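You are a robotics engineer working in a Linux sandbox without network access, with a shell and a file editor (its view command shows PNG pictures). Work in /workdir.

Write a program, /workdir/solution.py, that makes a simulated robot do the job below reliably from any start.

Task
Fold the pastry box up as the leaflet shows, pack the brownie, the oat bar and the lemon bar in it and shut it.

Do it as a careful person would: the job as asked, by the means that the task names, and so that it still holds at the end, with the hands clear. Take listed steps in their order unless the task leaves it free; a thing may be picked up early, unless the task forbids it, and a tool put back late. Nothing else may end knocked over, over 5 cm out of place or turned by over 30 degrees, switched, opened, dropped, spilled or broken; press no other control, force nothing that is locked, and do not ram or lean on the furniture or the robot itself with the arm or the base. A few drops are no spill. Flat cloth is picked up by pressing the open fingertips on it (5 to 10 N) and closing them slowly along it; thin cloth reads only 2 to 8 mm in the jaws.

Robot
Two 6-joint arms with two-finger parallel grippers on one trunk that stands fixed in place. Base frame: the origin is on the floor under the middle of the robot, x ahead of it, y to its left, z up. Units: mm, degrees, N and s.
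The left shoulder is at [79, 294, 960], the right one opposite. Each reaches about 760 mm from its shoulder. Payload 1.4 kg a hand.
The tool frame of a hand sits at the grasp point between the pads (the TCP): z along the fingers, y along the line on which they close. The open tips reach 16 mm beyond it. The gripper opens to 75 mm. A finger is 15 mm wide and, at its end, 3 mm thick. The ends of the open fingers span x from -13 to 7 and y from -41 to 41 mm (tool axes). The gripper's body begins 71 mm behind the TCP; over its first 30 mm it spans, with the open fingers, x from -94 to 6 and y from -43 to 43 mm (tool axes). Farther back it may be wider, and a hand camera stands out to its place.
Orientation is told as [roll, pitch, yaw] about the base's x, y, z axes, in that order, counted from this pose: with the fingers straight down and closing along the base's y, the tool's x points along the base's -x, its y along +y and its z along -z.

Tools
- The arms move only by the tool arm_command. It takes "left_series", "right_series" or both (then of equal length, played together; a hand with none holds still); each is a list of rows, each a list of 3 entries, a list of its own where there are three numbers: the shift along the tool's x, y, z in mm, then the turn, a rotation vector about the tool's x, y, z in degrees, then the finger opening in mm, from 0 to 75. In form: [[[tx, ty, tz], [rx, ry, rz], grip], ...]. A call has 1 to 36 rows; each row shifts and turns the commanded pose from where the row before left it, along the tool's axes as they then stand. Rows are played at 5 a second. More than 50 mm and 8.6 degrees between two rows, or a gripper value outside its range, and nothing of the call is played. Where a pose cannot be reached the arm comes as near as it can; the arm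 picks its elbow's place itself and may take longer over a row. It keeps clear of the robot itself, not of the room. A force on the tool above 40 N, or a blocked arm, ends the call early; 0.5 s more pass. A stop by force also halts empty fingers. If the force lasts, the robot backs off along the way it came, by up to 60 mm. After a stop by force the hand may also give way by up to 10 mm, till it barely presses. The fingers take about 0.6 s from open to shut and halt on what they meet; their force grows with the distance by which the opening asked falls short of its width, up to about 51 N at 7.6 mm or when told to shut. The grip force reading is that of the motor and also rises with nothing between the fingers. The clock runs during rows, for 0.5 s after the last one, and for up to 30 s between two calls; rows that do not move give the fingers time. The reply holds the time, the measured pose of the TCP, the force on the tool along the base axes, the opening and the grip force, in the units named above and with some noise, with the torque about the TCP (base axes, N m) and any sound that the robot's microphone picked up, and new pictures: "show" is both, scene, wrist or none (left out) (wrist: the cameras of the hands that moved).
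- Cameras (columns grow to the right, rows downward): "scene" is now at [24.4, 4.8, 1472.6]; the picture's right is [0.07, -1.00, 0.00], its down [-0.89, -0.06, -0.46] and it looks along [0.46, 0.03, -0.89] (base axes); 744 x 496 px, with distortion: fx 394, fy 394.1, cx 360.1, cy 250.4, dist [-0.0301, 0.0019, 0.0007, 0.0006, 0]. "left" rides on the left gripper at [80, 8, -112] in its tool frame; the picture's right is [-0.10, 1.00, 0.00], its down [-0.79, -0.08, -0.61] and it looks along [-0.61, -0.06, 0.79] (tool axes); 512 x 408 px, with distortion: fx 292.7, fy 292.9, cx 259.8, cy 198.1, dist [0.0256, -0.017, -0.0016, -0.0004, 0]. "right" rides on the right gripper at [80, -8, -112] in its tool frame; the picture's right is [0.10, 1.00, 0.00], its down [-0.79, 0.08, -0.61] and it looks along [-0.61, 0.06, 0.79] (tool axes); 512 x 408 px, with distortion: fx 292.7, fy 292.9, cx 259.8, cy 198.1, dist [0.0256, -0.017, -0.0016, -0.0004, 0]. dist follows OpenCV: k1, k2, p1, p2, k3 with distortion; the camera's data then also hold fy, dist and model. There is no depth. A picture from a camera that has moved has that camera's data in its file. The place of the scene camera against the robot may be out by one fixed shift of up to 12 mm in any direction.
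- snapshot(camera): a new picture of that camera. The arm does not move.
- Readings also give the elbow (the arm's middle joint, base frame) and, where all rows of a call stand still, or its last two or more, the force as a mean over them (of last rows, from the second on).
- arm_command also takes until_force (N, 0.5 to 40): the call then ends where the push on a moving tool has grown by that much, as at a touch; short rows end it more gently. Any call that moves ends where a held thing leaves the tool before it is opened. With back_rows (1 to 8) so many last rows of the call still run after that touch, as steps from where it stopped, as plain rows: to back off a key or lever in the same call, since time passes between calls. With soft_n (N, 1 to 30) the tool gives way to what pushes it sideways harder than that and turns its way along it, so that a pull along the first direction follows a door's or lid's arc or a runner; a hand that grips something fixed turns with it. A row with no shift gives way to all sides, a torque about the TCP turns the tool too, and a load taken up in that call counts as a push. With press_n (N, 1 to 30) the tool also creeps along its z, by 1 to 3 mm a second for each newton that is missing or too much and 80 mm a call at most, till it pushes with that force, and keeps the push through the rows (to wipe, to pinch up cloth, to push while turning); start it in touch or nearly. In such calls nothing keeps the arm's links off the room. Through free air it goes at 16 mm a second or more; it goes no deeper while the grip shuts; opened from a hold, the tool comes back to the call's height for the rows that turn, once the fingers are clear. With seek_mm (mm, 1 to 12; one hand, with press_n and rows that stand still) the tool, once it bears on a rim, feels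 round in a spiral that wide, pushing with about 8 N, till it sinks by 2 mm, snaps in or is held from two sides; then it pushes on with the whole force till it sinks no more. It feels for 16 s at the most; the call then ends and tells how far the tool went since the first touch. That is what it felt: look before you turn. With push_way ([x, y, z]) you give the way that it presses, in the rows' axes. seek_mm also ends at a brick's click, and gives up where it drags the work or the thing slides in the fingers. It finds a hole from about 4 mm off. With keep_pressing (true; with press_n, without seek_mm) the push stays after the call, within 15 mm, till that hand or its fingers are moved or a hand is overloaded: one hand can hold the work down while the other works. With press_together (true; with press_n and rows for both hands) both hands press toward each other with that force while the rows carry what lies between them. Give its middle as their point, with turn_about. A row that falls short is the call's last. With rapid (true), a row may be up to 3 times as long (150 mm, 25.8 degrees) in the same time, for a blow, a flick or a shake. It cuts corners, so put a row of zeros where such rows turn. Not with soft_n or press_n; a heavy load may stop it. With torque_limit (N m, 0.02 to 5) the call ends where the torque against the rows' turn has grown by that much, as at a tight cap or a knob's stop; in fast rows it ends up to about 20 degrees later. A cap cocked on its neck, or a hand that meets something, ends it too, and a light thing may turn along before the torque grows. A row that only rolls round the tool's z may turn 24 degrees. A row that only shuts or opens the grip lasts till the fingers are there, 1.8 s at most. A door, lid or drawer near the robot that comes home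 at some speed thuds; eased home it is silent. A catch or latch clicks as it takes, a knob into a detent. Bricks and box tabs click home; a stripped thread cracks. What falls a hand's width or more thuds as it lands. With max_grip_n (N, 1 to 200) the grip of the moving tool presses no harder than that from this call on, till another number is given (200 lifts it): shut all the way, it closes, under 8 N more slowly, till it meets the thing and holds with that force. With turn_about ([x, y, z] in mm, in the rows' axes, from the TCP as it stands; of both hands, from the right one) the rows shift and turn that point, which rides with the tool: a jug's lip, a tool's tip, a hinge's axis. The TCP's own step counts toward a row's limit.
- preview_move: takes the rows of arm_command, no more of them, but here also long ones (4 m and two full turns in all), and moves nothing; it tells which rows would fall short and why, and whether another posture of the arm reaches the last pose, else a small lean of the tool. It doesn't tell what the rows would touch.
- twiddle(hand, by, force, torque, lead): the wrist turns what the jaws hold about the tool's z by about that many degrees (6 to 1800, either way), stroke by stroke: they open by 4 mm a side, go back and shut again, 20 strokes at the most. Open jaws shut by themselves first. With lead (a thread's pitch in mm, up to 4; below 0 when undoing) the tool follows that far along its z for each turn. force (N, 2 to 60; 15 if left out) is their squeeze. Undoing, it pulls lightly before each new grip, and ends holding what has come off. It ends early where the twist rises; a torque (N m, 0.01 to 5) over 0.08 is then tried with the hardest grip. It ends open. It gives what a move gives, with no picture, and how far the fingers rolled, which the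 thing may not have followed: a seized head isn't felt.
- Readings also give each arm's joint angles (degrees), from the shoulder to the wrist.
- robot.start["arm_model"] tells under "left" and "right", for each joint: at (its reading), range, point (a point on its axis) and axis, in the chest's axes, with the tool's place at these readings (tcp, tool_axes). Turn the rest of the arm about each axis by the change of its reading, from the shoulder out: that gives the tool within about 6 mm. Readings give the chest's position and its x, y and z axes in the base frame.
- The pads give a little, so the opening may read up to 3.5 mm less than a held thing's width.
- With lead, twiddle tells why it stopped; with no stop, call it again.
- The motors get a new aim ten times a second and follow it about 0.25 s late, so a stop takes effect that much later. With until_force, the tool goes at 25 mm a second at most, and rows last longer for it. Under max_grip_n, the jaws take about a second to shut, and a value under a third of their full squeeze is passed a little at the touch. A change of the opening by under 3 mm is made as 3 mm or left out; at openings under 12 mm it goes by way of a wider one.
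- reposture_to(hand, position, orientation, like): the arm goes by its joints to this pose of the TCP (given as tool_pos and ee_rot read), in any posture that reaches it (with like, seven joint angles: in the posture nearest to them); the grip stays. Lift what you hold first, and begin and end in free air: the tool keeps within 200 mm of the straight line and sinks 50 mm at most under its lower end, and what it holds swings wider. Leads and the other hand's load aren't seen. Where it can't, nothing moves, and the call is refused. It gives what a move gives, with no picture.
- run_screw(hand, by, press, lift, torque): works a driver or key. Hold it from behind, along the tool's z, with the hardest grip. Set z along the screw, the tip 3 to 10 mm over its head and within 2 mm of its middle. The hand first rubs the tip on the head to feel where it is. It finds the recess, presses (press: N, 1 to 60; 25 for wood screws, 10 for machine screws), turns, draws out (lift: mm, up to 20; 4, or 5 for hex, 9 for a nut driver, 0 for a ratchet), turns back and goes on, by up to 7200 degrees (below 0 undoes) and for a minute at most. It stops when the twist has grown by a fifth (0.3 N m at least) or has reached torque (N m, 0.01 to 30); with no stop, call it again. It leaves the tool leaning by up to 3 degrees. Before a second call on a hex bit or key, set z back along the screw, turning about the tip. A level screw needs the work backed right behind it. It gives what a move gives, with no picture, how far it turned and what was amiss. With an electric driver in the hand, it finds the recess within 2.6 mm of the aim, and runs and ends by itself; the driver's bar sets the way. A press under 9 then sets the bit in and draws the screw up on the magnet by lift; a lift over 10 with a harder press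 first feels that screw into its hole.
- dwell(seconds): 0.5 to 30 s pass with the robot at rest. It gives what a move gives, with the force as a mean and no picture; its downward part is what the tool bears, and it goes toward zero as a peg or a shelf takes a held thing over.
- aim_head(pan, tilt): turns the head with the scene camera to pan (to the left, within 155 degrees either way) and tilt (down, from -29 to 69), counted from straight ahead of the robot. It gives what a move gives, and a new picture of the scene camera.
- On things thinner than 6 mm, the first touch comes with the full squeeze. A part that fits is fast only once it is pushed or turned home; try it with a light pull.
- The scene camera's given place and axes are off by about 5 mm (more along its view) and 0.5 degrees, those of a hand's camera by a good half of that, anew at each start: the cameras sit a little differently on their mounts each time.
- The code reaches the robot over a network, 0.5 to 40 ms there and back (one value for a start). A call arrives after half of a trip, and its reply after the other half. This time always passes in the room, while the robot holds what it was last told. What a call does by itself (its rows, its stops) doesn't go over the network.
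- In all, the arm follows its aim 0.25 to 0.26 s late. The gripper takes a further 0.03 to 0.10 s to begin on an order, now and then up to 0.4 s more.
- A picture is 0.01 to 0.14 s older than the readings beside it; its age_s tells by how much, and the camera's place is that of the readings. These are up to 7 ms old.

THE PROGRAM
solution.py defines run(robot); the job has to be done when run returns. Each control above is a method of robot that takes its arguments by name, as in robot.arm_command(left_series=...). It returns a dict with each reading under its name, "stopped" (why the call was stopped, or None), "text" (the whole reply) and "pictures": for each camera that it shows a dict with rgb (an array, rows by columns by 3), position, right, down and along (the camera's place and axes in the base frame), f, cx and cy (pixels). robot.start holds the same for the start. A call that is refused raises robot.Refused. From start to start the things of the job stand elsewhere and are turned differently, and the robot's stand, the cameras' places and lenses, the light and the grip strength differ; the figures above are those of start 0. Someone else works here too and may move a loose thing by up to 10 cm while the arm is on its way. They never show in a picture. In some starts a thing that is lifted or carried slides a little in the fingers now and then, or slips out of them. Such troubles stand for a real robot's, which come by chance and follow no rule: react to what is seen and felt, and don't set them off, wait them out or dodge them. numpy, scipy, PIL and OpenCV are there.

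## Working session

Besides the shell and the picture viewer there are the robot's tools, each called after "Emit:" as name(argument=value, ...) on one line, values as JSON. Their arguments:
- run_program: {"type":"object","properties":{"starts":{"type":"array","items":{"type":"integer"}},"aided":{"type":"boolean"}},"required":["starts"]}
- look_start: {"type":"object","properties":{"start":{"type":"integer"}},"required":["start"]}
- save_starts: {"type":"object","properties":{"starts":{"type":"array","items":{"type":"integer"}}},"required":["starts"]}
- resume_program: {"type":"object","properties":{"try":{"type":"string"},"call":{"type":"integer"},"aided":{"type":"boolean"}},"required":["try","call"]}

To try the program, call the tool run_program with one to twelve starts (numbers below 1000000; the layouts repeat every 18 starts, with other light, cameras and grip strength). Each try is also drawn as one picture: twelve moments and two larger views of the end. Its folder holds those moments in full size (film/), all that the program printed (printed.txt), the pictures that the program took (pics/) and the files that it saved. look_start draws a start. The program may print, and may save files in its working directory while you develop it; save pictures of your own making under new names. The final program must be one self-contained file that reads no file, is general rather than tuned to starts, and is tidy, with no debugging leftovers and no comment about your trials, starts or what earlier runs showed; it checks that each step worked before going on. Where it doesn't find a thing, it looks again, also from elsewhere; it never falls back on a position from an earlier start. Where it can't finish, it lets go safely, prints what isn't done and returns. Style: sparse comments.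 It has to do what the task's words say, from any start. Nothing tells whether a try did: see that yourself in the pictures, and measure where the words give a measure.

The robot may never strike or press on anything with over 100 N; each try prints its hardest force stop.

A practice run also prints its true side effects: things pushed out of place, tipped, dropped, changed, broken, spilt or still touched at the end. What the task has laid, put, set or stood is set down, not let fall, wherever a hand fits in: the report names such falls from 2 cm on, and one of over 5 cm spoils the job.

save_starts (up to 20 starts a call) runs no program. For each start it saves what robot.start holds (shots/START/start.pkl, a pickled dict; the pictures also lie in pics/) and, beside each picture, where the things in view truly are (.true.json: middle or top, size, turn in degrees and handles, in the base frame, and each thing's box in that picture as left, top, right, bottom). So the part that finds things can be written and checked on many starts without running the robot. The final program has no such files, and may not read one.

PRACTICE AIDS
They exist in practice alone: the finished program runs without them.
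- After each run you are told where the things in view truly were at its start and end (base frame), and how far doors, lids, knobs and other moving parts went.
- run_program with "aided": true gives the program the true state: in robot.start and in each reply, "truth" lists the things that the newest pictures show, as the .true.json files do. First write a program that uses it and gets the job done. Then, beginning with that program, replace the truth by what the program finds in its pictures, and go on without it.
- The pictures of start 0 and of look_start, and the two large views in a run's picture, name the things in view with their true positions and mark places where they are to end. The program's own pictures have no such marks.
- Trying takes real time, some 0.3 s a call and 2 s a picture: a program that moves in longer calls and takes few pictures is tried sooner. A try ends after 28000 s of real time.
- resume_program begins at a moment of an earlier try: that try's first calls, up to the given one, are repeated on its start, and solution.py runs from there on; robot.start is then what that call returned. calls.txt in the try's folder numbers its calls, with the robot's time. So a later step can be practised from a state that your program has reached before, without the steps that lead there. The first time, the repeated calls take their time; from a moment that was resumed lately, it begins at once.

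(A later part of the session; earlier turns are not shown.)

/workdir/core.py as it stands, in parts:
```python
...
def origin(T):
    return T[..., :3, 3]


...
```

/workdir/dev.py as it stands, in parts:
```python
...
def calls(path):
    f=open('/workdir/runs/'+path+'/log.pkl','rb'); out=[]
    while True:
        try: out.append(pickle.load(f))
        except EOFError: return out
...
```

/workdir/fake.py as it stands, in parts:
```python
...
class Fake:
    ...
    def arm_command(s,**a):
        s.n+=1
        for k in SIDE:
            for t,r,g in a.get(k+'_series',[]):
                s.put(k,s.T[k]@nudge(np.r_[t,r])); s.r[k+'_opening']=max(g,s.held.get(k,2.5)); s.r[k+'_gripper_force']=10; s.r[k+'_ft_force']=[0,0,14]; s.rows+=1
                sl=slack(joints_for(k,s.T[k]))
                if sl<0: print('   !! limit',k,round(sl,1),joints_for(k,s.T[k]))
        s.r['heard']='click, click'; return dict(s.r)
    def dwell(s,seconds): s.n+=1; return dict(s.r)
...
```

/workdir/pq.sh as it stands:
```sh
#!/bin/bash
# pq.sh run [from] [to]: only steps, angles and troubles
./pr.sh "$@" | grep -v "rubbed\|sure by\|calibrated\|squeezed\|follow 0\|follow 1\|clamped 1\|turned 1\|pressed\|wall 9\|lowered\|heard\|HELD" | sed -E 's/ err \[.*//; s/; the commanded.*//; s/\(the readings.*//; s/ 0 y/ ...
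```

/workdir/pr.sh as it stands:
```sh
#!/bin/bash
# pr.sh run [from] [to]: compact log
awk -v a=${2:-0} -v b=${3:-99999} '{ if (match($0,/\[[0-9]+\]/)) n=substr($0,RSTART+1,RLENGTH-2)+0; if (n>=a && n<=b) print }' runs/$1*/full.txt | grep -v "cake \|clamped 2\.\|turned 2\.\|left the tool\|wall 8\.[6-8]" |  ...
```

Emit:
run_program(starts=[22,47,30,31], aided=true)

```text
start 22: the program ran to its end; ended at 147 s after 67 calls; force stops 0; side effects: none; picture: runs/096_start22/film.png
truly, at the start (base frame, mm): pastry box middle [351.0, 167.0, 741.0], turned 32.0 degrees; brownie middle [517.0, -109.0, 752.0], turned -89.0 degrees; pastry box inside top [350.0, 168.0, 743.0], turned 32.0 degrees; oat bar middle [585.0, 28.0, 751.0], turned -85.0 degrees; lemon bar middle [698.0, 66.0, 750.0], turned -113.0 degrees; pastry box left front ear middle [314.0, 0.0, 741.0], turned to -0.0 degrees (shut 90.0, open 0.0); pastry box back wall middle [286.0, 272.0, 741.0], turned to -0.0 degrees (shut 90.0, open 0.0); pastry box right side middle [452.0, 229.0, 741.0], turned to 0.0 degrees (shut 90.0, open 0.0); pastry box inner wall middle [448.0, 9.0, 741.0], turned to -0.0 degrees (shut 90.0, open 0.0); pastry box right back ear middle [388.0, 333.0, 741.0], turned to 0.0 degrees (shut 90.0, open 0.0); pastry box left side middle [250.0, 104.0, 741.0], turned to 0.0 degrees (shut 90.0, open 0.0); pastry box wall top middle [432.0, 35.0, 741.0], turned to -0.0 degrees (shut 90.0, open 0.0); pastry box left back ear middle [185.0, 208.0, 741.0], turned to 0.0 degrees (shut 90.0, open 0.0); pastry box front wall middle [416.0, 61.0, 741.0], turned to -0.0 degrees (shut 90.0, open 0.0); pastry box lid middle [223.0, 374.0, 741.0], turned to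 0.0 degrees (shut 90.0, open 0.0); pastry box right front ear middle [517.0, 125.0, 741.0], turned to -0.0 degrees (shut 90.0, open 0.0)
truly, at the end (base frame, mm): pastry box middle [351.0, 167.0, 741.0], turned 32.0 degrees; brownie middle [517.0, -109.0, 752.0], turned -89.0 degrees; pastry box inside top [350.0, 168.0, 743.0], turned 32.0 degrees; oat bar middle [585.0, 28.0, 751.0], turned -85.0 degrees; lemon bar middle [627.0, 154.0, 750.0], turned -50.0 degrees; pastry box right side middle [452.0, 229.0, 741.0], turned to 0.0 degrees (shut 90.0, open 0.0); pastry box wall top middle [432.0, 35.0, 741.0], turned to -0.0 degrees (shut 90.0, open 0.0); pastry box inner wall middle [448.0, 9.0, 741.0], turned to -0.0 degrees (shut 90.0, open 0.0); pastry box front wall middle [416.0, 61.0, 741.0], turned to -0.0 degrees (shut 90.0, open 0.0); takeaway cup middle [824.0, 209.0, 796.0], turned -45.0 degrees; lid middle [825.0, 210.0, 856.0], turned -45.0 degrees; pastry box left front ear middle [314.0, 0.0, 741.0], turned to -0.0 degrees (shut 90.0, open 0.0); takeaway cup middle [909.0, 124.0, 796.0], turned 35.0 degrees; pastry box right back ear middle [388.0, 333.0, 741.0], turned to 0.0 degrees (shut 90.0, open 0.0); pastry box left side middle [250.0, 104.0, 741.0], turned to 0.0 degrees (shut 90.0, open 0.0); lid middle [908.0, 125.0, 856.0], turned 35.0 degrees
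truly, parts that move: pastry box left front ear turns from 90 (shut) to 0 (open) degrees: -0 at the start, -0 to -0 on the way, -0 at the end; pastry box back wall turns from 90 (shut) to 0 (open) degrees: -0 at the start, -0 to -0 on the way, -0 at the end; pastry box right side turns from 90 (shut) to 0 (open) degrees: 0 at the start, 0 to 0 on the way, 0 at the end; pastry box inner wall turns from 90 (shut) to 0 (open) degrees: -0 at the start, -0 to -0 on the way, -0 at the end; pastry box right back ear turns from 90 (shut) to 0 (open) degrees: 0 at the start, 0 to 0 on the way, 0 at the end; pastry box left side turns from 90 (shut) to 0 (open) degrees: 0 at the start, 0 to 0 on the way, 0 at the end; pastry box wall top turns from 90 (shut) to 0 (open) degrees: -0 at the start, -0 to -0 on the way, -0 at the end; pastry box left back ear turns from 90 (shut) to 0 (open) degrees: 0 at the start, 0 to 0 on the way, 0 at the end

start 47: the program ran to its end; ended at 167 s after 75 calls; force stops 0; side effects: none; picture: runs/096_start47/film.png
truly, at the start (base frame, mm): pastry box middle [326.0, 161.0, 741.0], turned 47.0 degrees; brownie middle [556.0, -71.0, 752.0], turned -90.0 degrees; pastry box inside top [325.0, 162.0, 743.0], turned 47.0 degrees; oat bar middle [645.0, -12.0, 751.0], turned -67.0 degrees; lemon bar middle [715.0, 154.0, 750.0], turned 72.0 degrees; pastry box left front ear middle [335.0, -10.0, 741.0], turned to -0.0 degrees (shut 90.0, open 0.0); pastry box right side middle [407.0, 248.0, 741.0], turned to 0.0 degrees (shut 90.0, open 0.0); pastry box back wall middle [235.0, 245.0, 741.0], turned to -0.0 degrees (shut 90.0, open 0.0); pastry box right back ear middle [317.0, 331.0, 741.0], turned to 0.0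 degrees (shut 90.0, open 0.0); pastry box left side middle [245.0, 73.0, 741.0], turned to 0.0 degrees (shut 90.0, open 0.0); pastry box wall top middle [440.0, 55.0, 741.0], turned to -0.0 degrees (shut 90.0, open 0.0); pastry box inner wall middle [462.0, 35.0, 741.0], turned to -0.0 degrees (shut 90.0, open 0.0); pastry box front wall middle [417.0, 76.0, 741.0], turned to -0.0 degrees (shut 90.0, open 0.0); pastry box right front ear middle [497.0, 165.0, 741.0], turned to -0.0 degrees (shut 90.0, open 0.0); pastry box lid middle [147.0, 326.0, 741.0], turned to 0.0 degrees (shut 90.0, open 0.0); pastry box right lid wing middle [219.0, 408.0, 741.0], turned to 0.0 degrees (shut 90.0, open 0.0)
truly, at the end (base frame, mm): pastry box middle [326.0, 161.0, 741.0], turned 47.0 degrees; brownie middle [556.0, -71.0, 752.0], turned -90.0 degrees; pastry box inside top [325.0, 162.0, 743.0], turned 47.0 degrees; oat bar middle [627.0, 102.0, 751.0], turned -44.0 degrees; lemon bar middle [592.0, 194.0, 750.0], turned 105.0 degrees; pastry box right side middle [407.0, 248.0, 741.0], turned to 0.0 degrees (shut 90.0, open 0.0); pastry box inner wall middle [462.0, 35.0, 741.0], turned to -0.0 degrees (shut 90.0, open 0.0); pastry box front wall middle [417.0, 76.0, 741.0], turned to -0.0 degrees (shut 90.0, open 0.0); pastry box left front ear middle [335.0, -10.0, 741.0], turned to -0.0 degrees (shut 90.0, open 0.0); takeaway cup middle [824.0, 209.0, 796.0], turned -45.0 degrees; box leaflet middle [542.0, 446.0, 873.0], turned -40.0 degrees; lid middle [825.0, 210.0, 856.0], turned -45.0 degrees; pastry box left side middle [245.0, 73.0, 741.0], turned to 0.0 degrees (shut 90.0, open 0.0); pastry box right back ear middle [317.0, 331.0, 741.0], turned to 0.0 degrees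 (shut 90.0, open 0.0); takeaway cup middle [898.0, 283.0, 796.0], turned -5.0 degrees; takeaway cup middle [909.0, 124.0, 796.0], turned 35.0 degrees
truly, parts that move: pastry box left front ear turns from 90 (shut) to 0 (open) degrees: -0 at the start, -0 to -0 on the way, -0 at the end; pastry box right side turns from 90 (shut) to 0 (open) degrees: 0 at the start, 0 to 0 on the way, 0 at the end; pastry box back wall turns from 90 (shut) to 0 (open) degrees: -0 at the start, -0 to -0 on the way, -0 at the end; pastry box right back ear turns from 90 (shut) to 0 (open) degrees: 0 at the start, 0 to 0 on the way, 0 at the end; pastry box left side turns from 90 (shut) to 0 (open) degrees: 0 at the start, 0 to 0 on the way, 0 at the end; pastry box wall top turns from 90 (shut) to 0 (open) degrees: -0 at the start, -0 to -0 on the way, -0 at the end; pastry box inner wall turns from 90 (shut) to 0 (open) degrees: -0 at the start, -0 to -0 on the way, -0 at the end; pastry box front wall turns from 90 (shut) to 0 (open) degrees: -0 at the start, -0 to -0 on the way, -0 at the end

start 30: the program ran to its end; ended at 187 s after 88 calls; force stops 0; side effects: none; picture: runs/096_start30/film.png
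truly, at the start (base frame, mm): pastry box middle [380.0, 215.0, 741.0], turned 58.0 degrees; brownie middle [596.0, -153.0, 752.0], turned 87.0 degrees; pastry box inside top [379.0, 215.0, 743.0], turned 58.0 degrees; oat bar middle [560.0, -27.0, 751.0], turned -100.0 degrees; lemon bar middle [710.0, -9.0, 750.0], turned 127.0 degrees; pastry box back wall middle [275.0, 280.0, 741.0], turned to -0.0 degrees (shut 90.0, open 0.0); pastry box left side middle [317.0, 113.0, 741.0], turned to 0.0 degrees (shut 90.0, open 0.0); pastry box left front ear middle [421.0, 49.0, 741.0], turned to -0.0 degrees (shut 90.0, open 0.0); pastry box left back ear middle [213.0, 178.0, 741.0], turned to 0.0 degrees (shut 90.0, open 0.0); pastry box right side middle [443.0, 316.0, 741.0], turned to 0.0 degrees (shut 90.0, open 0.0); pastry box right back ear middle [339.0, 380.0, 741.0], turned to 0.0 degrees (shut 90.0, open 0.0); pastry box front wall middle [486.0, 149.0, 741.0], turned to -0.0 degrees (shut 90.0, open 0.0); pastry box lid middle [174.0, 343.0, 741.0], turned to 0.0 degrees (shut 90.0, open 0.0); pastry box wall top middle [512.0, 132.0, 741.0], turned to -0.0 degrees (shut 90.0, open 0.0); pastry box right front ear middle [547.0, 251.0, 741.0], turned to -0.0 degrees (shut 90.0, open 0.0); pastry box inner wall middle [538.0, 116.0, 741.0], turned to -0.0 degrees (shut 90.0, open 0.0)
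truly, at the end (base frame, mm): pastry box middle [380.0, 215.0, 741.0], turned 58.0 degrees; brownie middle [596.0, -153.0, 752.0], turned 87.0 degrees; pastry box inside top [379.0, 215.0, 743.0], turned 58.0 degrees; oat bar middle [560.0, -27.0, 751.0], turned -100.0 degrees; lemon bar middle [648.0, 59.0, 750.0], turned 165.0 degrees; pastry box inner wall middle [538.0, 116.0, 741.0], turned to -0.0 degrees (shut 90.0, open 0.0); takeaway cup middle [873.0, 88.0, 796.0], turned 35.0 degrees; lid middle [872.0, 90.0, 856.0], turned 35.0 degrees; pastry box left side middle [317.0, 113.0, 741.0], turned to 0.0 degrees (shut 90.0, open 0.0); pastry box right side middle [443.0, 316.0, 741.0], turned to 0.0 degrees (shut 90.0, open 0.0); box leaflet middle [581.0, 394.0, 873.0], turned -48.0 degrees; pastry box left back ear middle [213.0, 178.0, 741.0], turned to 0.0 degrees (shut 90.0, open 0.0); pastry box back wall middle [275.0, 280.0, 741.0], turned to -0.0 degrees (shut 90.0, open 0.0); pastry box right back ear middle [339.0, 380.0, 741.0], turned to 0.0 degrees (shut 90.0, open 0.0)
truly, parts that move: pastry box back wall turns from 90 (shut) to 0 (open) degrees: -0 at the start, -0 to -0 on the way, -0 at the end; pastry box left side turns from 90 (shut) to 0 (open) degrees: 0 at the start, 0 to 0 on the way, 0 at the end; pastry box left front ear turns from 90 (shut) to 0 (open) degrees: -0 at the start, -0 to -0 on the way, -0 at the end; pastry box left back ear turns from 90 (shut) to 0 (open) degrees: 0 at the start, 0 to 0 on the way, 0 at the end; pastry box right side turns from 90 (shut) to 0 (open) degrees: 0 at the start, 0 to 0 on the way, 0 at the end; pastry box right back ear turns from 90 (shut) to 0 (open) degrees: 0 at the start,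 0 to 0 on the way, 0 at the end; pastry box front wall turns from 90 (shut) to 0 (open) degrees: -0 at the start, -0 to -0 on the way, -0 at the end; pastry box lid turns from 90 (shut) to 0 (open) degrees: 0 at the start, 0 to 0 on the way, 0 at the end

start 31: the program ran to its end; ended at 215 s after 94 calls; force stops 0; side effects: none; picture: runs/096_start31/film.png
truly, at the start (base frame, mm): pastry box middle [329.0, 127.0, 741.0], turned 69.0 degrees; brownie middle [712.0, -9.0, 752.0], turned -95.0 degrees; pastry box inside top [328.0, 128.0, 743.0], turned 69.0 degrees; oat bar middle [534.0, -65.0, 751.0], turned 26.0 degrees; lemon bar middle [611.0, -128.0, 750.0], turned 114.0 degrees; pastry box back wall middle [213.0, 172.0, 741.0], turned to -0.0 degrees (shut 90.0, open 0.0); pastry box right side middle [372.0, 238.0, 741.0], turned to 0.0 degrees (shut 90.0, open 0.0); pastry box right back ear middle [258.0, 282.0, 741.0], turned to 0.0 degrees (shut 90.0, open 0.0); pastry box left side middle [286.0, 16.0, 741.0], turned to 0.0 degrees (shut 90.0, open 0.0); pastry box left back ear middle [172.0, 60.0, 741.0], turned to 0.0 degrees (shut 90.0, open 0.0); pastry box front wall middle [445.0, 82.0, 741.0], turned to -0.0 degrees (shut 90.0, open 0.0); pastry box right front ear middle [487.0, 194.0, 741.0], turned to -0.0 degrees (shut 90.0, open 0.0); pastry box wall top middle [474.0, 71.0, 741.0], turned to -0.0 degrees (shut 90.0, open 0.0); pastry box lid middle [103.0, 215.0, 741.0], turned to -0.0 degrees (shut 90.0, open 0.0); pastry box left front ear middle [401.0, -28.0, 741.0], turned to -0.0 degrees (shut 90.0, open 0.0); pastry box right lid wing middle [138.0, 318.0, 741.0], turned to 0.0 degrees (shut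 90.0, open 0.0)
truly, at the end (base frame, mm): pastry box middle [329.0, 127.0, 741.0], turned 69.0 degrees; brownie middle [632.0, -43.0, 752.0], turned -74.0 degrees; pastry box inside top [328.0, 128.0, 743.0], turned 69.0 degrees; lemon bar middle [581.0, -120.0, 750.0], turned 135.0 degrees; pastry box inner wall middle [502.0, 60.0, 741.0], turned to -0.0 degrees (shut 90.0, open 0.0); pastry box wall top middle [474.0, 71.0, 741.0], turned to -0.0 degrees (shut 90.0, open 0.0); pastry box front wall middle [445.0, 82.0, 741.0], turned to -0.0 degrees (shut 90.0, open 0.0); pastry box left front ear middle [401.0, -28.0, 741.0], turned to -0.0 degrees (shut 90.0, open 0.0); pastry box right side middle [372.0, 238.0, 741.0], turned to 0.0 degrees (shut 90.0, open 0.0); pastry box right front ear middle [487.0, 194.0, 741.0], turned to -0.0 degrees (shut 90.0, open 0.0); takeaway cup middle [788.0, 173.0, 796.0], turned -45.0 degrees; box leaflet middle [583.0, 435.0, 873.0], turned -49.0 degrees; lid middle [789.0, 174.0, 856.0], turned -45.0 degrees; takeaway cup middle [873.0, 88.0, 796.0], turned 35.0 degrees; lid middle [872.0, 90.0, 856.0], turned 35.0 degrees; pastry box left side middle [286.0, 16.0, 741.0], turned to 0.0 degrees (shut 90.0, open 0.0)
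truly, parts that move: pastry box back wall turns from 90 (shut) to 0 (open) degrees: -0 at the start, -0 to -0 on the way, -0 at the end; pastry box right side turns from 90 (shut) to 0 (open) degrees: 0 at the start, 0 to 0 on the way, 0 at the end; pastry box right back ear turns from 90 (shut) to 0 (open) degrees: 0 at the start, 0 to 0 on the way, 0 at the end; pastry box left side turns from 90 (shut) to 0 (open) degrees: 0 at the start, 0 to 0 on the way, 0 at the end; pastry box left back ear turns from 90 (shut) to 0 (open) degrees: 0 at the start, 0 to 0 on the way, 0 at the end; pastry box front wall turns from 90 (shut) to 0 (open) degrees: -0 at the start, -0 to -0 on the way, -0 at the end; pastry box right front ear turns from 90 (shut) to 0 (open) degrees: -0 at the start, -0 to -0 on the way, -0 at the end; pastry box wall top turns from 90 (shut) to 0 (open) degrees: -0 at the start, -0 to -0 on the way, -0 at the end
```

```bash
cd /workdir && ./pq.sh 096
```

```text
[53] carry lemon bar left (699.3 76.7 y72.1) (622.8 157.0 y130.5) [0. 8.3 5. ] 50.0
[57] close lemon bar (697.9 70.7 y69.6) [-1.4 -6. 0. ] 0.9 1.0 true [698. 66.] -113.0
[61] gripped 58.1 18.4
GAVE UP stop here
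final {'front': 0, 'top': 0, 'inner': 0, 'back': 0, 'flap': 0, 'near side': 0, 'near front ear': 0, 'near back ear': 0, 'near
[78] carry lemon bar left (705.3 -6.5 y-53.2) (628.8 64.3 y-15.0) [-18.4 1.3 9. ] 55.0
[80] close lemon bar (702.5 -6.3 y-51.9) [-2.8 0.2 0. ] 0.9 1.0 true [710. -9.] 127.0
[82] gripped 38.4 5.1
GAVE UP stop here
final {'front': 0, 'top': 0, 'inner': 0, 'back': 0, 'near side': 0, 'near front ear': 0, 'near back ear': 0, 'near wing': 0, 
[54] carry lemon bar right (603.9 -122.0 y-64.2) (579.1 -122.0 y-43.6) [-11.4 2.2 5. ] 44.0
[56] close lemon bar (619.7 -128.2 y-64.7) [15.9 -6.2 0. ] 0.7 1.0 true [ 611. -128.] 114.0
[56] carry lemon bar right (619.7 -128.2 y-64.7) (579.1 -122.0 y-43.6) [-4.9 4.2 5. ] 33.0
[58] close lemon bar (623.3 -127.8 y-66.1) [3.6 0.4 0. ] 0.8 1.0 true [ 611. -128.] 114.0
[58] carry lemon bar right (623.3 -127.8 y-66.1) (579.1 -122.0 y-43.6) [-4.9 4.2 5. ] 44.0
[60] close lemon bar (617.0 -127.6 y-66.7) [-6.3 0.2 0. ] 0.8 1.0 true [ 611. -128.] 114.0
[64] gripped 39.6 3.7
[69] carry brownie right (702.3 -2.7 y-1.3) (627.9 -36.0 y16.4) [-16.5 0. 9. ] 55.0
[71] close brownie (723.4 0.5 y12.1) [21. 3.2 0. ] 0.7 1.0 true [712. -9.] -95.0
[71] carry oat bar right (522.0 -59.3 y24.5) (513.6 -225.5 y16.4) [-6.8 0. 4.5] 12.0
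[73] close oat bar (535.0 -59.7 y27.2) [13. -0.4 0. ] 0.9 1.0 true [534. -65.] 26.0
[73] carry oat bar right (535.0 -59.7 y27.2) (547.6 -224.7 y16.4) [-28.3 0. 5. ] 50.0
[75] close oat bar (531.5 -55.0 y26.6) [-3.5 4.7 0. ] 0.7 1.0 true [534. -65.] 26.0
[77] gripped 45.0 6.8
[82] carry brownie right (723.4 0.5 y12.1) (627.9 -36.0 y16.4) [-16.5 0. 9. ] 55.0
[84] close brownie (729.5 0.4 y9.9) [ 6.2 -0. 0. ] 0.8 1.0 true [712. -9.] -95.0
[88] gripped 48.6 2.4
GAVE UP stop here
final {'front': 0, 'top': 0, 'inner': 0, 'back': 0, 'near side': 0, 'near front ear': 0, 'near back ear': 0, 'near wing': 0, 
[54] carry oat bar left (649.2 -13.1 y-63.7) (630.8 99.3 y-43.8) [-28.3 0. 5. ] 50.0
[56] close oat bar (646.3 -16.8 y-64.9) [-2.9 -3.8 0. ] 0.8 1.0 true [645. -12.] -67.0
[58] gripped 44.9 5.6
[63] carry lemon bar left (716.5 156.4 y-102.4) (594.8 200.4 y-73.8) [ -0. -11.5 9. ] 55.0
[65] close lemon bar (717.0 157.5 y-104.3) [0.5 1.1 0. ] 0.9 1.0 true [715. 154.] 72.0
[69] gripped 63.5 2.8
GAVE UP stop here
final {'front': 0, 'top': 0, 'inner': 0, 'back': 0, 'near side': 0, 'near front ear': 0, 'near back ear': 0, 'near wing': 0, 
```

```bash
cd /workdir && cat src/e_find.py; cat cv.py
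```

```text
# ---------------------------------------------------------------- finding the box

def find_box(views, angles, guess=None):
    """The box's pose, from laying its outline over the card's colour as seen from above."""
    plan = Plan(views)
    light, tint = plan.shade[..., 0], plan.shade[..., 1]
    near = plan.seen & (norm(plan.points - (400, 0, TABLE)) < 380) & (light > 3.9)
    grey, brown = np.percentile(tint[near], [25, 93])
    card = np.clip((tint - grey) / (brown - grey), 0, 1)
    card[light < np.median(light[near & (card > 0.8)]) - 0.9] = 0.2
    card = np.where(plan.seen, card - 0.35, 0).astype(np.float32)
    eye, half = origin(views[0].T), 115
    centre = vec(400, 0, TABLE) if guess is None else origin(guess)
    far = norm(plan.points - centre)[half:-half, half:-half] > (450 if guess is None else 180)
    peaks = []
    for yaw in np.arange(0, 360, 3) if guess is None else yaw_of(guess) + np.arange(-45, 46, 3):
        shape = np.zeros((2 * half + 1,) * 2, np.uint8)
        for name, T in unfold(angles).items():
            P = apply(on_table(*centre[:2], yaw) @ T, PANELS[name].outline)
            P = eye + (P - eye) * (TABLE - eye[2]) / (P[:, 2:] - eye[2])
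            cv2.fillPoly(shape, [np.round((P - centre)[:, :2] / plan.CELL + half).astype(np.int32)], 1)
        ring = cv2.dilate(shape, np.ones((13, 13), np.uint8)) - shape
        score = cv2.matchTemplate(card, (shape / shape.sum() - ring / ring.sum()).astype(np.float32), cv2.TM_CCORR)
        score[far] = -1
        _, peak, _, (i, j) = cv2.minMaxLoc(score)
        peaks.append((peak, *plan.points[j + half, i + half, :2], yaw))

    def best_fit(boxes):
        return max((fit_box(views[:1], box, angles, reaches=(12, 8, 4, 3)) for box in boxes), key=lambda fit: fit[2] - 0.3 * fit[3])[0]

    starts = []
    while peaks and len(starts) < 4:
        _, x, y, yaw = max(peaks)
        starts.append(on_table(x, y, yaw))
        peaks = [peak for peak in peaks if abs(wrap(peak[3] - yaw)) > 20]
    return best_fit(best_fit(starts) @ move(vec(0, 0, 0, 0, 0, 30, -30), vec(0, 30, -30, 60, -60, 0, 0), 0))


class Match:
    """Where the box's outline (and the lines on its lying panels) show within reach pixels of where they are expected.

    T is the camera's pose in the box frame.
    """

    def __init__(self, view, T, angles, reach, lines=False, names=NAMES):
        self.view, self.expected, self.parts = view, 0, []
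        self.steps = np.arange(-reach, reach + 0.01, 0.5)
        for marks, panels in (EDGES, names), (LINES, lying(angles) if lines else ()):
            pick = np.flatnonzero(np.isin(marks.panel, [NAMES.index(n) for n in panels]))
            P, out, normal = marks.placed(angles, pick)
            seen = view.sees(apply(view.T @ inv(T), P)) & view.inside(view.pixels(P, T), 6)
            if seen.sum() > 2:
                self.add(marks, T, angles, pick[seen], P[seen], out[seen], normal[seen])

    def add(self, marks, T, angles, pick, P, out, normal):
        view = self.view
        uv = view.pixels(P, T)
        along = view.pixels(P + np.cross(normal, out), T) - uv
        n = unit(along[:, ::-1] * (1, -1) + 1e-9)
        scale = ((view.pixels(P + out, T) - uv) * n).sum(1)
        n *= np.where(scale < 0, -1, 1)[:, None]
        lift = np.full(len(P), CARD / 2)
        if marks is EDGES:
            lift *= np.sign(((view.pixels(P + normal, T) - uv) * n).sum(1))
        uv = view.pixels(P + lift[:, None] * normal, T)
        if marks is EDGES:
            def covered(d):
                return np.isfinite(card_distance(origin(T), view.rays(uv + d * n, T), angles))

            keep = ~covered(1.5) & ~covered(4) & ~covered(8) & covered(-3)
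            pick, lift, uv, n, along = (a[keep] for a in (pick, lift, uv, n, along))
            self.expected += len(pick)
            gain, least = self.edge_gain(uv, n), 0.2
        else:
            bare = card_distance(origin(T), unit(P - origin(T)), angles) > norm(P - origin(T)) - 6
            gain, least = self.line_gain(uv, n, np.maximum(2.5, 4 * abs(scale))[:, None]) * bare[:, None], 0.025
        k, i = gain.argmax(1), np.arange(len(pick))
        ok = (gain[i, k] > least) & (k > 0) & (k < len(self.steps) - 1)
        k = np.clip(k, 1, len(self.steps) - 2)
        a, b, c = gain[i, k - 1], gain[i, k], gain[i, k + 1]
        found = uv + n * (self.steps[k] + 0.25 * (a - c) / np.minimum(a - 2 * b + c, -1e-6))[:, None]
        weight = np.sqrt(np.minimum(norm(along) / 0.5, 1)) * (1 if marks is EDGES else 0.5)
        self.parts.append((marks, pick[ok], lift[ok], found[ok], n[ok] * weight[ok, None]))

    def profile(self, image, uv, n, offset):
        return sample(image, uv[:, None] + (self.steps + offset)[..., None] * n[:, None])

    def edge_gain(self, uv, n):
        (warm_in, warm_out), (red_in, red_out), (tint_in, tint_out) = (
            [self.profile(image, uv, n, s * d) for s in (-1, 1)]
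            for image, d in ((self.view.warm, 1), (self.view.red, 3), (self.view.tint, 3)))
        return (warm_in - warm_out) / (0.35 * red_in + 8) * (red_out > 0.3 * red_in) * (tint_in - tint_out > 0.22)

    def line_gain(self, uv, n, width):
        left, a, b, c, right = (self.profile(self.view.red, uv, n, d * width) for d in (-1, -0.25, 0, 0.25, 1))
        tint = np.minimum(*(self.profile(self.view.tint, uv, n, d * width) for d in (-1, 1)))
        on_card = tint > np.median(sample(self.view.tint, uv)) - 0.2
        return ((left + right) / 2 - (a + b + c) / 3) / (np.minimum(left, right) + 1) * on_card

    def errors(self, T, angles):
        errors = [np.zeros(0)]
        for marks, pick, lift, found, n in self.parts:
            P, _, normal = marks.placed(angles, pick)
            errors.append(((self.view.pixels(P + lift[:, None] * normal, T) - found) * n).sum(1))
        return np.concatenate(errors)


def fit_box(views, box, angles, loose=None, spread=(30, 30, 10), reaches=(8, 5, 3, 3)):
    """Fits the box's place and the loose angles (name: how far off it may be) to the views.

    Gives the pose, the angles, and how many of the outline's points agree and were to be seen.
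    """
    loose = loose or {}

    def state(x):
        changed = {name: angles.get(name, 0) + d for name, d in zip(loose, x[3:])}
        return move(x[0], x[1], 0) @ box @ turn(Z, x[2]), {**angles, **changed}

    def errors(x):
        pose, folds = state(x)
        return np.concatenate([m.errors(inv(pose) @ m.view.T, folds) / m.view.slop for m in matches])

    x = np.zeros(3 + len(loose))
    for reach in reaches:
        pose, folds = state(x)
        matches = [Match(v, inv(pose) @ v.T, folds, reach * v.slop) for v in views]
        x = solve(errors, np.r_[spread, list(loose.values())], reach / 4, x)
    return *state(x), int((abs(errors(x)) < 1.3).sum()), sum(m.expected for m in matches)


def best_angles(views, box, angles, name, spread):
    """Sets one angle to what the views bear out most, within twice its spread."""
    def support(change):
        folds = {**angles, name: angles.get(name, 0) + change}
        matches = [Match(v, inv(box) @ v.T, folds, 4 * v.slop, names=with_children([name])) for v in views]
        errors = np.concatenate([m.errors(inv(box) @ m.view.T, folds) / m.view.slop for m in matches])
        return np.exp(-(errors / 2.5) ** 2).sum() - 0.3 * sum(m.expected for m in matches) - 3 * (change / spread) ** 2

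    return {**angles, name: angles.get(name, 0) + max(np.arange(-2 * spread, 2 * spread + 1, 4), key=support)}


def locate_camera(view, T, angles, reaches=(28, 28, 14, 7, 3)):
    """The camera's pose over the box from the guess T, the whitening matrix of its error, and the number of points used."""
    x, firm = np.zeros(6), lying(angles).union(WALLS if locked(angles) else ())
    for reach in reaches:
        match = Match(view, T @ nudge(x), angles, reach, True, firm)
        x = solve(lambda y: match.errors(T @ nudge(y), angles), [12] * 3 + [4] * 3, reach / 4, x)
    T = T @ nudge(x)
    e = match.errors(T, angles)
    J = np.array([(match.errors(T @ nudge(d), angles) - e) / 1e-3 for d in np.eye(6) * 1e-3]).T[abs(e) < 0.7]
    cover = np.linalg.inv(J.T @ J / 0.8 ** 2 + 1e-4 * np.eye(6))
    if view.read is not None:
        cover += np.diag([0.45 ** 2] * 3 + [0.12 ** 2] * 3)
    return T, np.linalg.inv(np.linalg.cholesky(cover)), len(J)


# ---------------------------------------------------------------- finding the other things

def near_to(shade, wanted, tolerance):
    return np.exp(-0.5 * (((shade - wanted) / tolerance) ** 2).sum(-1) ** 2)


def find_table(plan, box):
    """The table's frame and the shade of its top."""
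    P = apply(inv(box), plan.points)
    beside = np.maximum(abs(P[..., 0]) - 147, abs(P[..., 1] - 85) - 297)
    close = plan.seen & (beside > -20) & (beside < 60)
    ring = plan.shade[close]
    grey = ring[near_to(ring[::5, None], ring[::5], (0.15, 0.03, 0.02)).sum(1).argmax() * 5]
    shade = cv2.GaussianBlur(plan.shade, (0, 0), 1)
    even = (np.hypot(*np.gradient(shade[..., 0])) < 0.022) & (near_to(shade, grey, (0.32, 0.05, 0.035)) > 0.4)
    _, parts = cv2.connectedComponents(cv2.erode((even & plan.seen).astype(np.uint8), None), connectivity=4)
    top = cv2.dilate((np.isin(parts, parts[close]) & (parts > 0)).astype(np.float32), None, iterations=3)
    known = cv2.erode((plan.seen & (beside > 0)).astype(np.float32), None, iterations=3)
    top, other = cv2.blur(top, (3, 3)), cv2.blur(known * (1 - top), (3, 3))
    w, d = TABLE_SIZE
    corners = np.array([(-w / 2, 0), (w / 2, 0), (w / 2, d), (-w / 2, d)])
    rim = Marks([('base', a, b) for a, b in zip(corners, np.roll(corners, -1, 0))], 25).local[..., :3]
    area = lattice(np.arange(-w / 2 + 40, w / 2, 85), np.arange(40, d, 88))

    def score(x, band=9):
        T = on_table(*x.T)
        inner, outer = (apply(T, rim[:, 0] + s * band * rim[:, 1]) for s in (-1, 1))
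        edges = plan.read(top, inner) * (plan.read(other, outer) - plan.read(top, outer))
        return edges.sum(1) + plan.read(top, apply(T, area)).sum(1)

    found = []
    for yaw in yaw_of(box) - 90 + np.arange(-48, 49, 3):
        x = apply(on_table(*origin(box)[:2], yaw), lattice(np.arange(-300, 300, 20), np.arange(-380, -40, 20)))
        x[:, 2] = yaw
        scores = score(x, 18)
        found.append((scores.max(), *x[scores.argmax()]))
    return on_table(*search(score, max(found)[1:], (12, 12, 2), 150)[0]), grey


def find_leaflet(plan, eye, table, grey):
    """The frame at the middle of the leaflet's foot."""
    d = plan.shade - grey
    white = np.clip((d[..., 0] - 0.25) / 0.2, 0, 1) * (d[..., 1] < 0.2)
    worth = np.where(plan.seen, white - 0.5, 0)
    x, y, _ = lattice(np.arange(-236, 237, 8), np.arange(-28, 150, 8)).T
    depth = np.minimum(LEAFLET_SIZE[0] / 2 - abs(x), y)
    x, y, sign = (a[depth < 30] for a in (x, y, np.sign(depth)))
    face = apply(turn(X, 90 - LEAFLET_LEAN), vec(x, y, 0))

    def pose(x):
        return table @ move(x[..., 0], x[..., 1], 0) @ turn(Z, x[..., 2])

    def score(x):
        P = apply(pose(x), face)
        return plan.read(worth, eye + (P - eye) * (TABLE - eye[2]) / (P[..., 2:] - eye[2])) @ sign

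    return pose(search(score, vec(0, 420, 0), (70, 45, 9), 400, 14)[0])


# Against the table's grey: brightness, logarithm of the saturation and hue, then their tolerances.
CAKE_TONES = {'brownie': ((-0.8, -0.82, 33), (0.9, 0.78, 10)), 'oat bar': ((0.1, 0.05, 19), (0.95, 0.38, 6.5)),
              'lemon bar': ((0.5, -0.3, 9.5), (0.75, 1, 5))}
FLANK_TONES = {'brownie': [((-1.8, -0.45, 32), (0.85, 0.7, 14))], 'oat bar': [((-0.6, 0.05, 19), (0.6, 0.35, 6.5))],
               'lemon bar': [((-0.4, -0.07, 16.5), (0.85, 0.36, 5)), ((-0.4, 0.4, 8.5), (0.8, 0.45, 4))]}


def likeness(shade, *tones):
    """How like one of the tones the shades are, which count from the table's."""
    light, a, b = np.moveaxis(shade, -1, 0)
    hue = atand(b, a)  # overexposed yellow reads low
    seen = vec(light, np.log(np.hypot(a, b) + 1e-3), np.where(hue > -25, np.maximum(hue, 8.5), hue))
    return np.max([near_to(seen, *tone) for tone in tones], 0)


def shade_at(view, P):
    return shade_of(sample(cv2.blur(view.colour, (2 * round(view.slop + 0.1) - 1,) * 2), view.pixels(P)))


def spot_cake(views, name, grey, allowed):
    """The place that is most like a cake among the allowed ones, and the view that shows it best."""
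    plan = Plan(views, 0.7 * CAKES[name][2])
    like = likeness(plan.shade - grey, CAKE_TONES[name]) * plan.seen * allowed(plan.points)
    blob = cv2.blur(like, (9, 9)) - 0.7 * cv2.blur(like, (31, 31))
    centre = plan.points[np.unravel_index(blob.argmax(), blob.shape)]
    view = max(views, key=lambda v: v.sees(centre + lattice((-35, 0, 35), (-35, 0, 35))).sum())
    return view, on_table(*centre[:2], 0)


def fit_cake(view, name, grey, guess, spread, behind):
    """Lays a cake's silhouette over its colour near the guess; behind tells which points the card hides.

    Gives the pose of its foot, how well the silhouette stands out, and the share of it that is in view.
    """
    half, eye = (CAKES[name] - (1, 1, 2)) / 2, origin(view.T)
    centre = apply(guess, Z * half[2])
    across = attitude(atand(*(centre - eye)[1::-1]), np.degrees(np.arccos(unit(eye - centre)[2])))
    P = apply(frame(centre) @ across, lattice(np.arange(-70, 71, 2), np.arange(-70, 71, 2)))
    P = P[norm(P - centre) < 71]
    ahead = P + (P - eye) * np.minimum((centre[2] - P[:, 2:]) / np.minimum(P[:, 2:] - eye[2], -1), 0)
    seen = view.sees(ahead) & ~behind(ahead)
    like = likeness(shade_at(view, P) - grey, CAKE_TONES[name], *FLANK_TONES[name])

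    def pose(x):
        return guess @ move(x[..., 0], x[..., 1], 0) @ turn(Z, x[..., 2])

    def inside(x, half=half, middle=half[2]):
        block = inv(pose(x) @ up(middle + x[:, 3]))
        start = apply(block, eye)[:, None]
        way = apply(block, P) - start + 1e-9
        a, b = (-half - start) / way, (half - start) / way
        return np.clip((np.maximum(a, b).min(-1) - np.minimum(a, b).max(-1)) * norm(way) / 4 + 0.5, 0, 1)

    spread = vec(*spread, 2.5)
    x, _ = search(lambda x: inside(x) @ ((like - 0.35) * seen) - ((x / spread) ** 2) @ (1, 1, 1, 5), np.zeros(4), spread, 60, 14)
    (fitted, guessed), wider = inside(np.array([x, 0 * x])), inside(x[None], half + (12, 12, 3))[0]
    fitted, guessed, ring = (area / (area.sum() + 1e-9) for area in (fitted, guessed, wider - fitted))
    return pose(x), (fitted - ring) @ (like * seen), max(fitted @ seen, guessed @ seen)
from dev import *
import glob,json
ims=[]
EDG=[(a,b) for a in range(8) for b in range(a) if bin(a^b).count('1')==1]
def draw(v,T,n,r,k,like=False,g=None):
    im=v.rgb[...,::-1].copy()
    if like: im=(likeness(shade_of(cv2.blur(v.colour,(5,5)))-g,CAKE_TONES[n],*FLANK_TONES[n])[...,None]*np.ones(3)*255).astype(np.uint8)
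    u=v.pixels(origin(T)+10*Z).astype(int); im=np.pad(im,((300,300),(300,300),(0,0)))[u[1]+300-r:u[1]+300+r,u[0]+300-r:u[0]+300+r]
    im=cv2.resize(im,(k,k),interpolation=cv2.INTER_CUBIC)
    c=((v.pixels(apply(T,combinations((-.5,.5),(-.5,.5),(0,1))*CAKES[n]))-u+r+.5)*k/2/r).astype(int)
    for a,b in EDG: cv2.line(im,tuple(c[a]),tuple(c[b]),(0,255,0),1)
    return im
if __name__=='__main__':
  for f in sorted(glob.glob(sys.argv[1]+'/close_*.pkl')+glob.glob(sys.argv[1]+'/still_*.pkl'),key=lambda f:(os.path.dirname(f),f[-8:])):
    d=pickle.load(open(f,'rb')); v=unpack_view(d['view']); n=d['name']; g=Carrier.table_shade(None,v,origin(d['near']))
    t=time.time(); T,a,b=fit_cake(v,n,g,d['near'],(8,8,25),lambda P:np.zeros(len(P),bool))
    print(f[5:],n,fmt(d['near']),'->',fmt(T),'%.2f %.2f'%(a,b),'old',fmt(d.get('found')),d.get('truth') and (d['truth']['centre'][:2],d['truth']['yaw']),'%.1fs'%(time.time()-t))
    ims+=[np.vstack([draw(v,T,n,90,190),draw(v,T,n,90,190,True,g)])]
  ims+=[0*ims[0]]*(-len(ims)%8)
  cv2.imwrite('v/a.png',np.vstack([np.hstack(ims[i:i+8]) for i in range(0,len(ims),8)]))
```

```bash
cd /workdir && cat > t9.py <<'E'
from dev import *
for run,a,b in (('096_start22',58,66),('096_start47',66,74)):
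  for n,k,arg,r,cmd in calls(run):
    if a<=n<=b:
        s='left'; rows=arg.get(s+'_series',[])
        print(n,k,len(rows),[round(x[2],1) for x in rows][-3:],{x:v for x,v in arg.items() if 'series' not in x},'t',r.get('time'),'o',r.get(s+'_opening'),'g',r.get(s+'_gripper_force'),r.get(s+'_tool_pos'),origin(cmd[s]),r.get(s+'_ft_force'))
E
python3 t9.py; cat src/d_view.py
```

```text
58 arm_command 14 [75.0, 75.0, 75.0] {} t 128.8 o 74.6 g 0.1 [690.3, 72.2, 757.6] [668.3  85.4 790.6] [-2.5, 1.2, 1.2]
59 arm_command 12 [64.6, 64.6, 64.6] {'max_grip_n': 6} t 130.8 o 66.0 g 1.0 [690.2, 72.0, 757.0] [689.9  72.1 755.8] [-3.9, 1.1, 0.1]
60 reposture_to 0 [] {'hand': 'left', 'position': [np.float64(690.2), np.float64(72.0), np.float64(757.0)], 'orientation': [np.float64(2.3000000000000016), np.float64(-48.8), np.float64(-24.3)], 'like': [19.8, 76.5, 0.0, 44.2, 10.4, 88.9, -2.9]} t 131.5 o 62.1 g 2.4 [690.2, 71.9, 756.9] [690.2  72.  757. ] [-0.5, -0.3, 0.2]
61 arm_command 8 [64.6, 64.6, 64.6] {'max_grip_n': 6} t 134.2 o 58.1 g 18.4 [690.3, 71.8, 757.3] [690.2  72.  757. ] [3.2, -1.1, -1.4]
62 arm_command 4 [64.6, 64.6, 64.6] {} t 135.5 o 64.6 g 1.3 [688.1, 73.1, 769.5] [689.9  72.1 755.8] [0.5, -0.3, -1.9]
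63 arm_command 12 [64.6, 64.6, 64.6] {} t 138.9 o 64.6 g 1.1 [613.3, 144.2, 773.3] [690.1  72.2 773.8] [-3.0, 1.7, -0.8]
64 arm_command 7 [64.6, 64.6, 64.6] {} t 140.8 o 64.8 g 1.8 [617.4, 145.9, 762.2] [614.9 143.7 774.4] [-3.3, 2.4, 4.6]
65 arm_command 4 [75.0, 75.0, 75.0] {} t 142.4 o 74.6 g 0.1 [616.7, 144.2, 759.8] [614.7 143.6 755.5] [-1.1, 0.7, 2.5]
66 arm_command 6 [75.0, 75.0, 75.0] {} t 144.1 o 74.6 g 0.1 [614.9, 144.8, 790.0] [614.7 143.6 755.5] [0.4, -0.1, -0.5]
66 arm_command 14 [75.0, 75.0, 75.0] {} t 149.1 o 74.8 g 0.0 [703.8, 157.7, 763.0] [678.6 160.8 796.9] [-4.5, 0.4, 1.0]
67 arm_command 12 [64.6, 64.6, 64.6] {'max_grip_n': 6} t 150.6 o 63.2 g 2.3 [703.8, 157.6, 762.8] [702.6 157.2 762. ] [-2.3, 0.6, 0.6]
68 reposture_to 0 [] {'hand': 'left', 'position': [np.float64(703.8), np.float64(157.6), np.float64(762.8)], 'orientation': [np.float64(-1.1000000000000008), np.float64(-55.29999999999999), np.float64(-12.7)], 'like': [12.1, 68.5, 0.0, 63.9, -7.7, 88.5, -0.3]} t 151.3 o 63.2 g 2.9 [704.0, 157.5, 763.1] [703.8 157.6 762.8] [-0.8, 0.7, 0.1]
69 arm_command 7 [64.6, 64.6, 64.6] {'max_grip_n': 6} t 153.2 o 63.5 g 2.8 [703.4, 157.4, 763.0] [703.8 157.6 762.8] [1.3, -0.2, 1.1]
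70 arm_command 4 [64.6, 64.6, 64.6] {} t 154.6 o 63.2 g 2.5 [701.0, 157.8, 776.6] [702.6 157.2 762. ] [0.9, -0.5, -1.5]
71 arm_command 17 [64.6, 64.6, 64.6] {} t 158.9 o 63.2 g 2.3 [577.9, 189.0, 776.8] [702.6 157.2 780.1] [-1.2, 0.5, -0.2]
72 arm_command 7 [64.6, 64.6, 64.6] {} t 160.8 o 63.5 g 2.7 [579.4, 189.8, 761.4] [580.2 190.  779.2] [-1.4, -0.3, 1.6]
73 arm_command 4 [75.0, 75.0, 75.0] {} t 162.3 o 75.1 g 0.2 [580.0, 190.1, 760.8] [580.1 189.9 760. ] [-0.6, 0.6, 0.6]
74 arm_command 6 [75.0, 75.0, 75.0] {} t 164.0 o 75.1 g 0.0 [579.7, 189.7, 795.6] [580.1 189.9 760. ] [0.2, 0.8, -1.2]
# ---------------------------------------------------------------- pictures

class View:
    """A picture with its lens. T is the camera's pose, good to slop pixels; arms may hide things."""

    def __init__(self, picture):
        self.rgb = np.asarray(picture['rgb'])
        axes = np.array([picture['right'], picture['down'], picture['along']], float).T
        self.T = self.told = frame(picture['position'], Rotation.from_matrix(axes).as_matrix())
        self.K = np.array([[picture['f'], 0, picture['cx']],
                           [0, picture.get('fy', picture['f']), picture['cy']], [0, 0, 1]], float)
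        self.D = np.array(picture.get('dist', np.zeros(5)), float)
        self.colour = cv2.GaussianBlur(self.rgb.astype(np.float32), (0, 0), 0.8) + 1
        self.red = np.ascontiguousarray(self.colour[..., 0])
        self.warm = self.red - self.colour[..., 2]
        self.tint = np.log(self.red / self.colour[..., 2])
        self.arms, self.read, self.slop = [], None, 1

    def pixels(self, P, T=None):
        Q = apply(inv(self.T if T is None else T), P)
        depth = np.maximum(Q[..., 2], 1e-3)
        x, y = np.clip(Q[..., 0] / depth, -1.6, 1.6), np.clip(Q[..., 1] / depth, -1.6, 1.6)
        r = x * x + y * y
        k1, k2, p1, p2, k3 = self.D
        f = 1 + r * (k1 + r * (k2 + r * k3))
        u = x * f + 2 * p1 * x * y + p2 * (r + 2 * x * x)
        v = y * f + p1 * (r + 2 * y * y) + 2 * p2 * x * y
        return vec(self.K[0, 0] * u + self.K[0, 2], self.K[1, 1] * v + self.K[1, 2])

    def rays(self, uv, T=None):
        flat = cv2.undistortPoints(np.asarray(uv, float).reshape(-1, 1, 2), self.K, self.D).reshape(-1, 2)
        return unit(np.c_[flat, np.ones(len(flat))] @ (self.T if T is None else T)[:3, :3].T)

    def inside(self, uv, border=5):
        return ((uv > border) & (uv < np.array(self.rgb.shape[1::-1]) - 1 - border)).all(-1)

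    def sees(self, P):
        """Which points lie in the picture and are not hidden by the robot."""
        eye = origin(self.T)
        hidden = CHEST.hides(eye, P, 10)
        for centres in self.arms:
            hidden = hidden | hidden_by(centres, eye, P)
        return self.inside(self.pixels(P)) & ~hidden


def hidden_by(centres, eye, P):
    radii = 1.05 * RADII + 4
    outside = norm(centres - eye) > radii + 15
    c, radii = centres[outside] - eye, radii[outside]
    along = unit(P - eye) @ c.T
    return ((norm(c) ** 2 - along ** 2 < radii ** 2) & (along > 0) & (along < norm(P - eye)[..., None] + radii)).any(-1)


def sample(image, uv):
    flat = np.asarray(uv, np.float32).reshape(-1, 2)
    padded = np.resize(flat, (len(flat) // 1000 + 1, 1000, 2))
    values = cv2.remap(image, padded, None, cv2.INTER_LINEAR, borderMode=cv2.BORDER_REPLICATE)
    return values.reshape((-1,) + image.shape[2:])[:len(flat)].reshape(np.shape(uv)[:-1] + image.shape[2:])


class Plan:
    """The room at one height as the views show it from above; colours are logarithms."""
    CELL = 4.0

    def __init__(self, views, height=0):
        x, y = np.meshgrid(np.arange(-400, 1300, self.CELL), np.arange(-1000, 1300, self.CELL))
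        self.points = vec(x, y, TABLE + height)
        self.seen, colour = np.zeros(x.shape, bool), np.ones(x.shape + (3,), np.float32)
        for view in views:
            new = ~self.seen & view.inside(view.pixels(self.points))
            new[new] = view.sees(self.points[new])
            colour[new] = sample(view.colour, view.pixels(self.points[new]))
            self.seen |= new
        self.shade = shade_of(colour)

    def read(self, image, P):
        return sample(image.astype(np.float32), (P[..., :2] - self.points[0, 0, :2]) / self.CELL)


def shade_of(colour):
    """Brightness, red against blue and red against green."""
    red, green, blue = np.moveaxis(np.log(colour), -1, 0)
    return vec(red, red - blue, red - green)
```

```bash
cd /workdir && grep -n "\[59\]\|\[6[0-2]\]" runs/096_start22/full.txt; ls runs/096_start22; grep -rl "dent" runs/*/*.txt | head; cat > solution.py <<'E'
def run(robot):
    def show(t,r): print(t,r['time'],r['left_opening'],r['left_gripper_force'],r['stopped'],[l for l in r['text'].split('\n') if l.split(':')[0] not in r][:3])
    def grip(o,n,**k):
        r=robot.arm_command(left_series=[[[0,0,0],[0,0,0],o]]*n,**k); show('grip %s %s'%(o,k),r); return r
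    show('start',robot.start)
    for i in range(3): show('dwell',robot.dwell(seconds=0.7))
    grip(75,4)
    for o in (70,66,62,58): grip(o,6,max_grip_n=6)
    grip(75,4)
    grip(0,12,max_grip_n=3); show('dwell',robot.dwell(seconds=1.5))
    grip(75,4)
    grip(0,12,max_grip_n=4.5); show('dwell',robot.dwell(seconds=1.5))
    grip(75,4,show='wrist')
    robot.aim_head(pan=150,tilt=-25)
E
```

```text
16:  [59] stopped row 4 (left hand): the held thing left the tool; 
17:[61] gripped 58.1 18.4
calls.txt
ck0053.pkl
close_0057.pkl
film
film.png
full.txt
log.pkl
obs_0031.pkl
obs_0052.pkl
pics
printed.txt
solution.py
```

Emit:
resume_program(try="096_start22", call=61)

```text
start 22: the program ran to its end; ended at 172 s after 16 calls; force stops 0; side effects: none; picture: runs/097_start22/film.png
truly, at the start (base frame, mm): pastry box middle [351.0, 167.0, 741.0], turned 32.0 degrees; brownie middle [517.0, -109.0, 752.0], turned -89.0 degrees; pastry box inside top [350.0, 168.0, 743.0], turned 32.0 degrees; oat bar middle [585.0, 28.0, 751.0], turned -85.0 degrees; lemon bar middle [698.0, 66.0, 750.0], turned -113.0 degrees; pastry box left front ear middle [314.0, 0.0, 741.0], turned to -0.0 degrees (shut 90.0, open 0.0); pastry box back wall middle [286.0, 272.0, 741.0], turned to -0.0 degrees (shut 90.0, open 0.0); pastry box right side middle [452.0, 229.0, 741.0], turned to 0.0 degrees (shut 90.0, open 0.0); pastry box inner wall middle [448.0, 9.0, 741.0], turned to -0.0 degrees (shut 90.0, open 0.0); pastry box right back ear middle [388.0, 333.0, 741.0], turned to 0.0 degrees (shut 90.0, open 0.0); pastry box left side middle [250.0, 104.0, 741.0], turned to 0.0 degrees (shut 90.0, open 0.0); pastry box wall top middle [432.0, 35.0, 741.0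], turned to -0.0 degrees (shut 90.0, open 0.0); pastry box left back ear middle [185.0, 208.0, 741.0], turned to 0.0 degrees (shut 90.0, open 0.0); pastry box front wall middle [416.0, 61.0, 741.0], turned to -0.0 degrees (shut 90.0, open 0.0); pastry box lid middle [223.0, 374.0, 741.0], turned to 0.0 degrees (shut 90.0, open 0.0); pastry box right front ear middle [517.0, 125.0, 741.0], turned to -0.0 degrees (shut 90.0, open 0.0)
truly, at the end (base frame, mm): pastry box middle [351.0, 167.0, 741.0], turned 32.0 degrees; brownie middle [517.0, -109.0, 752.0], turned -89.0 degrees; pastry box inside top [350.0, 168.0, 743.0], turned 32.0 degrees; oat bar middle [585.0, 28.0, 751.0], turned -85.0 degrees; lemon bar middle [701.0, 66.0, 750.0], turned -111.0 degrees; takeaway cup middle [824.0, 209.0, 796.0], turned -45.0 degrees; lid middle [825.0, 210.0, 856.0], turned -45.0 degrees; takeaway cup middle [909.0, 124.0, 796.0], turned 35.0 degrees; pastry box left front ear middle [314.0, 0.0, 741.0], turned to -0.0 degrees (shut 90.0, open 0.0); pastry box inner wall middle [448.0, 9.0, 741.0], turned to -0.0 degrees (shut 90.0, open 0.0); lid middle [908.0, 125.0, 856.0], turned 35.0 degrees; pastry box wall top middle [432.0, 35.0, 741.0], turned to -0.0 degrees (shut 90.0, open 0.0); pastry box front wall middle [416.0, 61.0, 741.0], turned to -0.0 degrees (shut 90.0, open 0.0); pastry box right side middle [452.0, 229.0, 741.0], turned to 0.0 degrees (shut 90.0, open 0.0); pastry box left side middle [250.0, 104.0, 741.0], turned to 0.0 degrees (shut 90.0, open 0.0); takeaway cup middle [983.0, 198.0, 796.0], turned 75.0 degrees
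truly, parts that move: pastry box left front ear turns from 90 (shut) to 0 (open) degrees: -0 at the start, -0 to -0 on the way, -0 at the end; pastry box back wall turns from 90 (shut) to 0 (open) degrees: -0 at the start, -0 to -0 on the way, -0 at the end; pastry box right side turns from 90 (shut) to 0 (open) degrees: 0 at the start, 0 to 0 on the way, 0 at the end; pastry box inner wall turns from 90 (shut) to 0 (open) degrees: -0 at the start, -0 to -0 on the way, -0 at the end; pastry box right back ear turns from 90 (shut) to 0 (open) degrees: 0 at the start, 0 to 0 on the way, 0 at the end; pastry box left side turns from 90 (shut) to 0 (open) degrees: 0 at the start, 0 to 0 on the way, 0 at the end; pastry box wall top turns from 90 (shut) to 0 (open) degrees: -0 at the start, -0 to -0 on the way, -0 at the end; pastry box left back ear turns from 90 (shut) to 0 (open) degrees: 0 at the start, 0 to 0 on the way, 0 at the end
start 134.2 58.1 18.2 None []
dwell 135.4 64.6 1.3 None []
dwell 136.6 64.6 1.4 None []
dwell 137.8 64.6 1.4 None []
grip 75 {} 139.4 74.6 0.1 None []
grip 70 {'max_grip_n': 6} 141.3 70.6 0.0 None []
grip 66 {'max_grip_n': 6} 143.9 57.5 6.0 None []
grip 62 {'max_grip_n': 6} 146.6 62.7 2.3 None []
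grip 58 {'max_grip_n': 6} 153.1 62.7 2.1 None []
grip 75 {} 154.7 74.8 0.1 None []
grip 0 {'max_grip_n': 3} 158.2 61.5 2.5 None []
dwell 160.2 61.5 2.8 None []
grip 75 {} 161.8 74.5 0.0 None []
grip 0 {'max_grip_n': 4.5} 165.3 59.2 4.3 None []
dwell 167.3 59.2 4.6 None []
grip 75 {'show': 'wrist'} 168.8 75.0 0.1 None []
```

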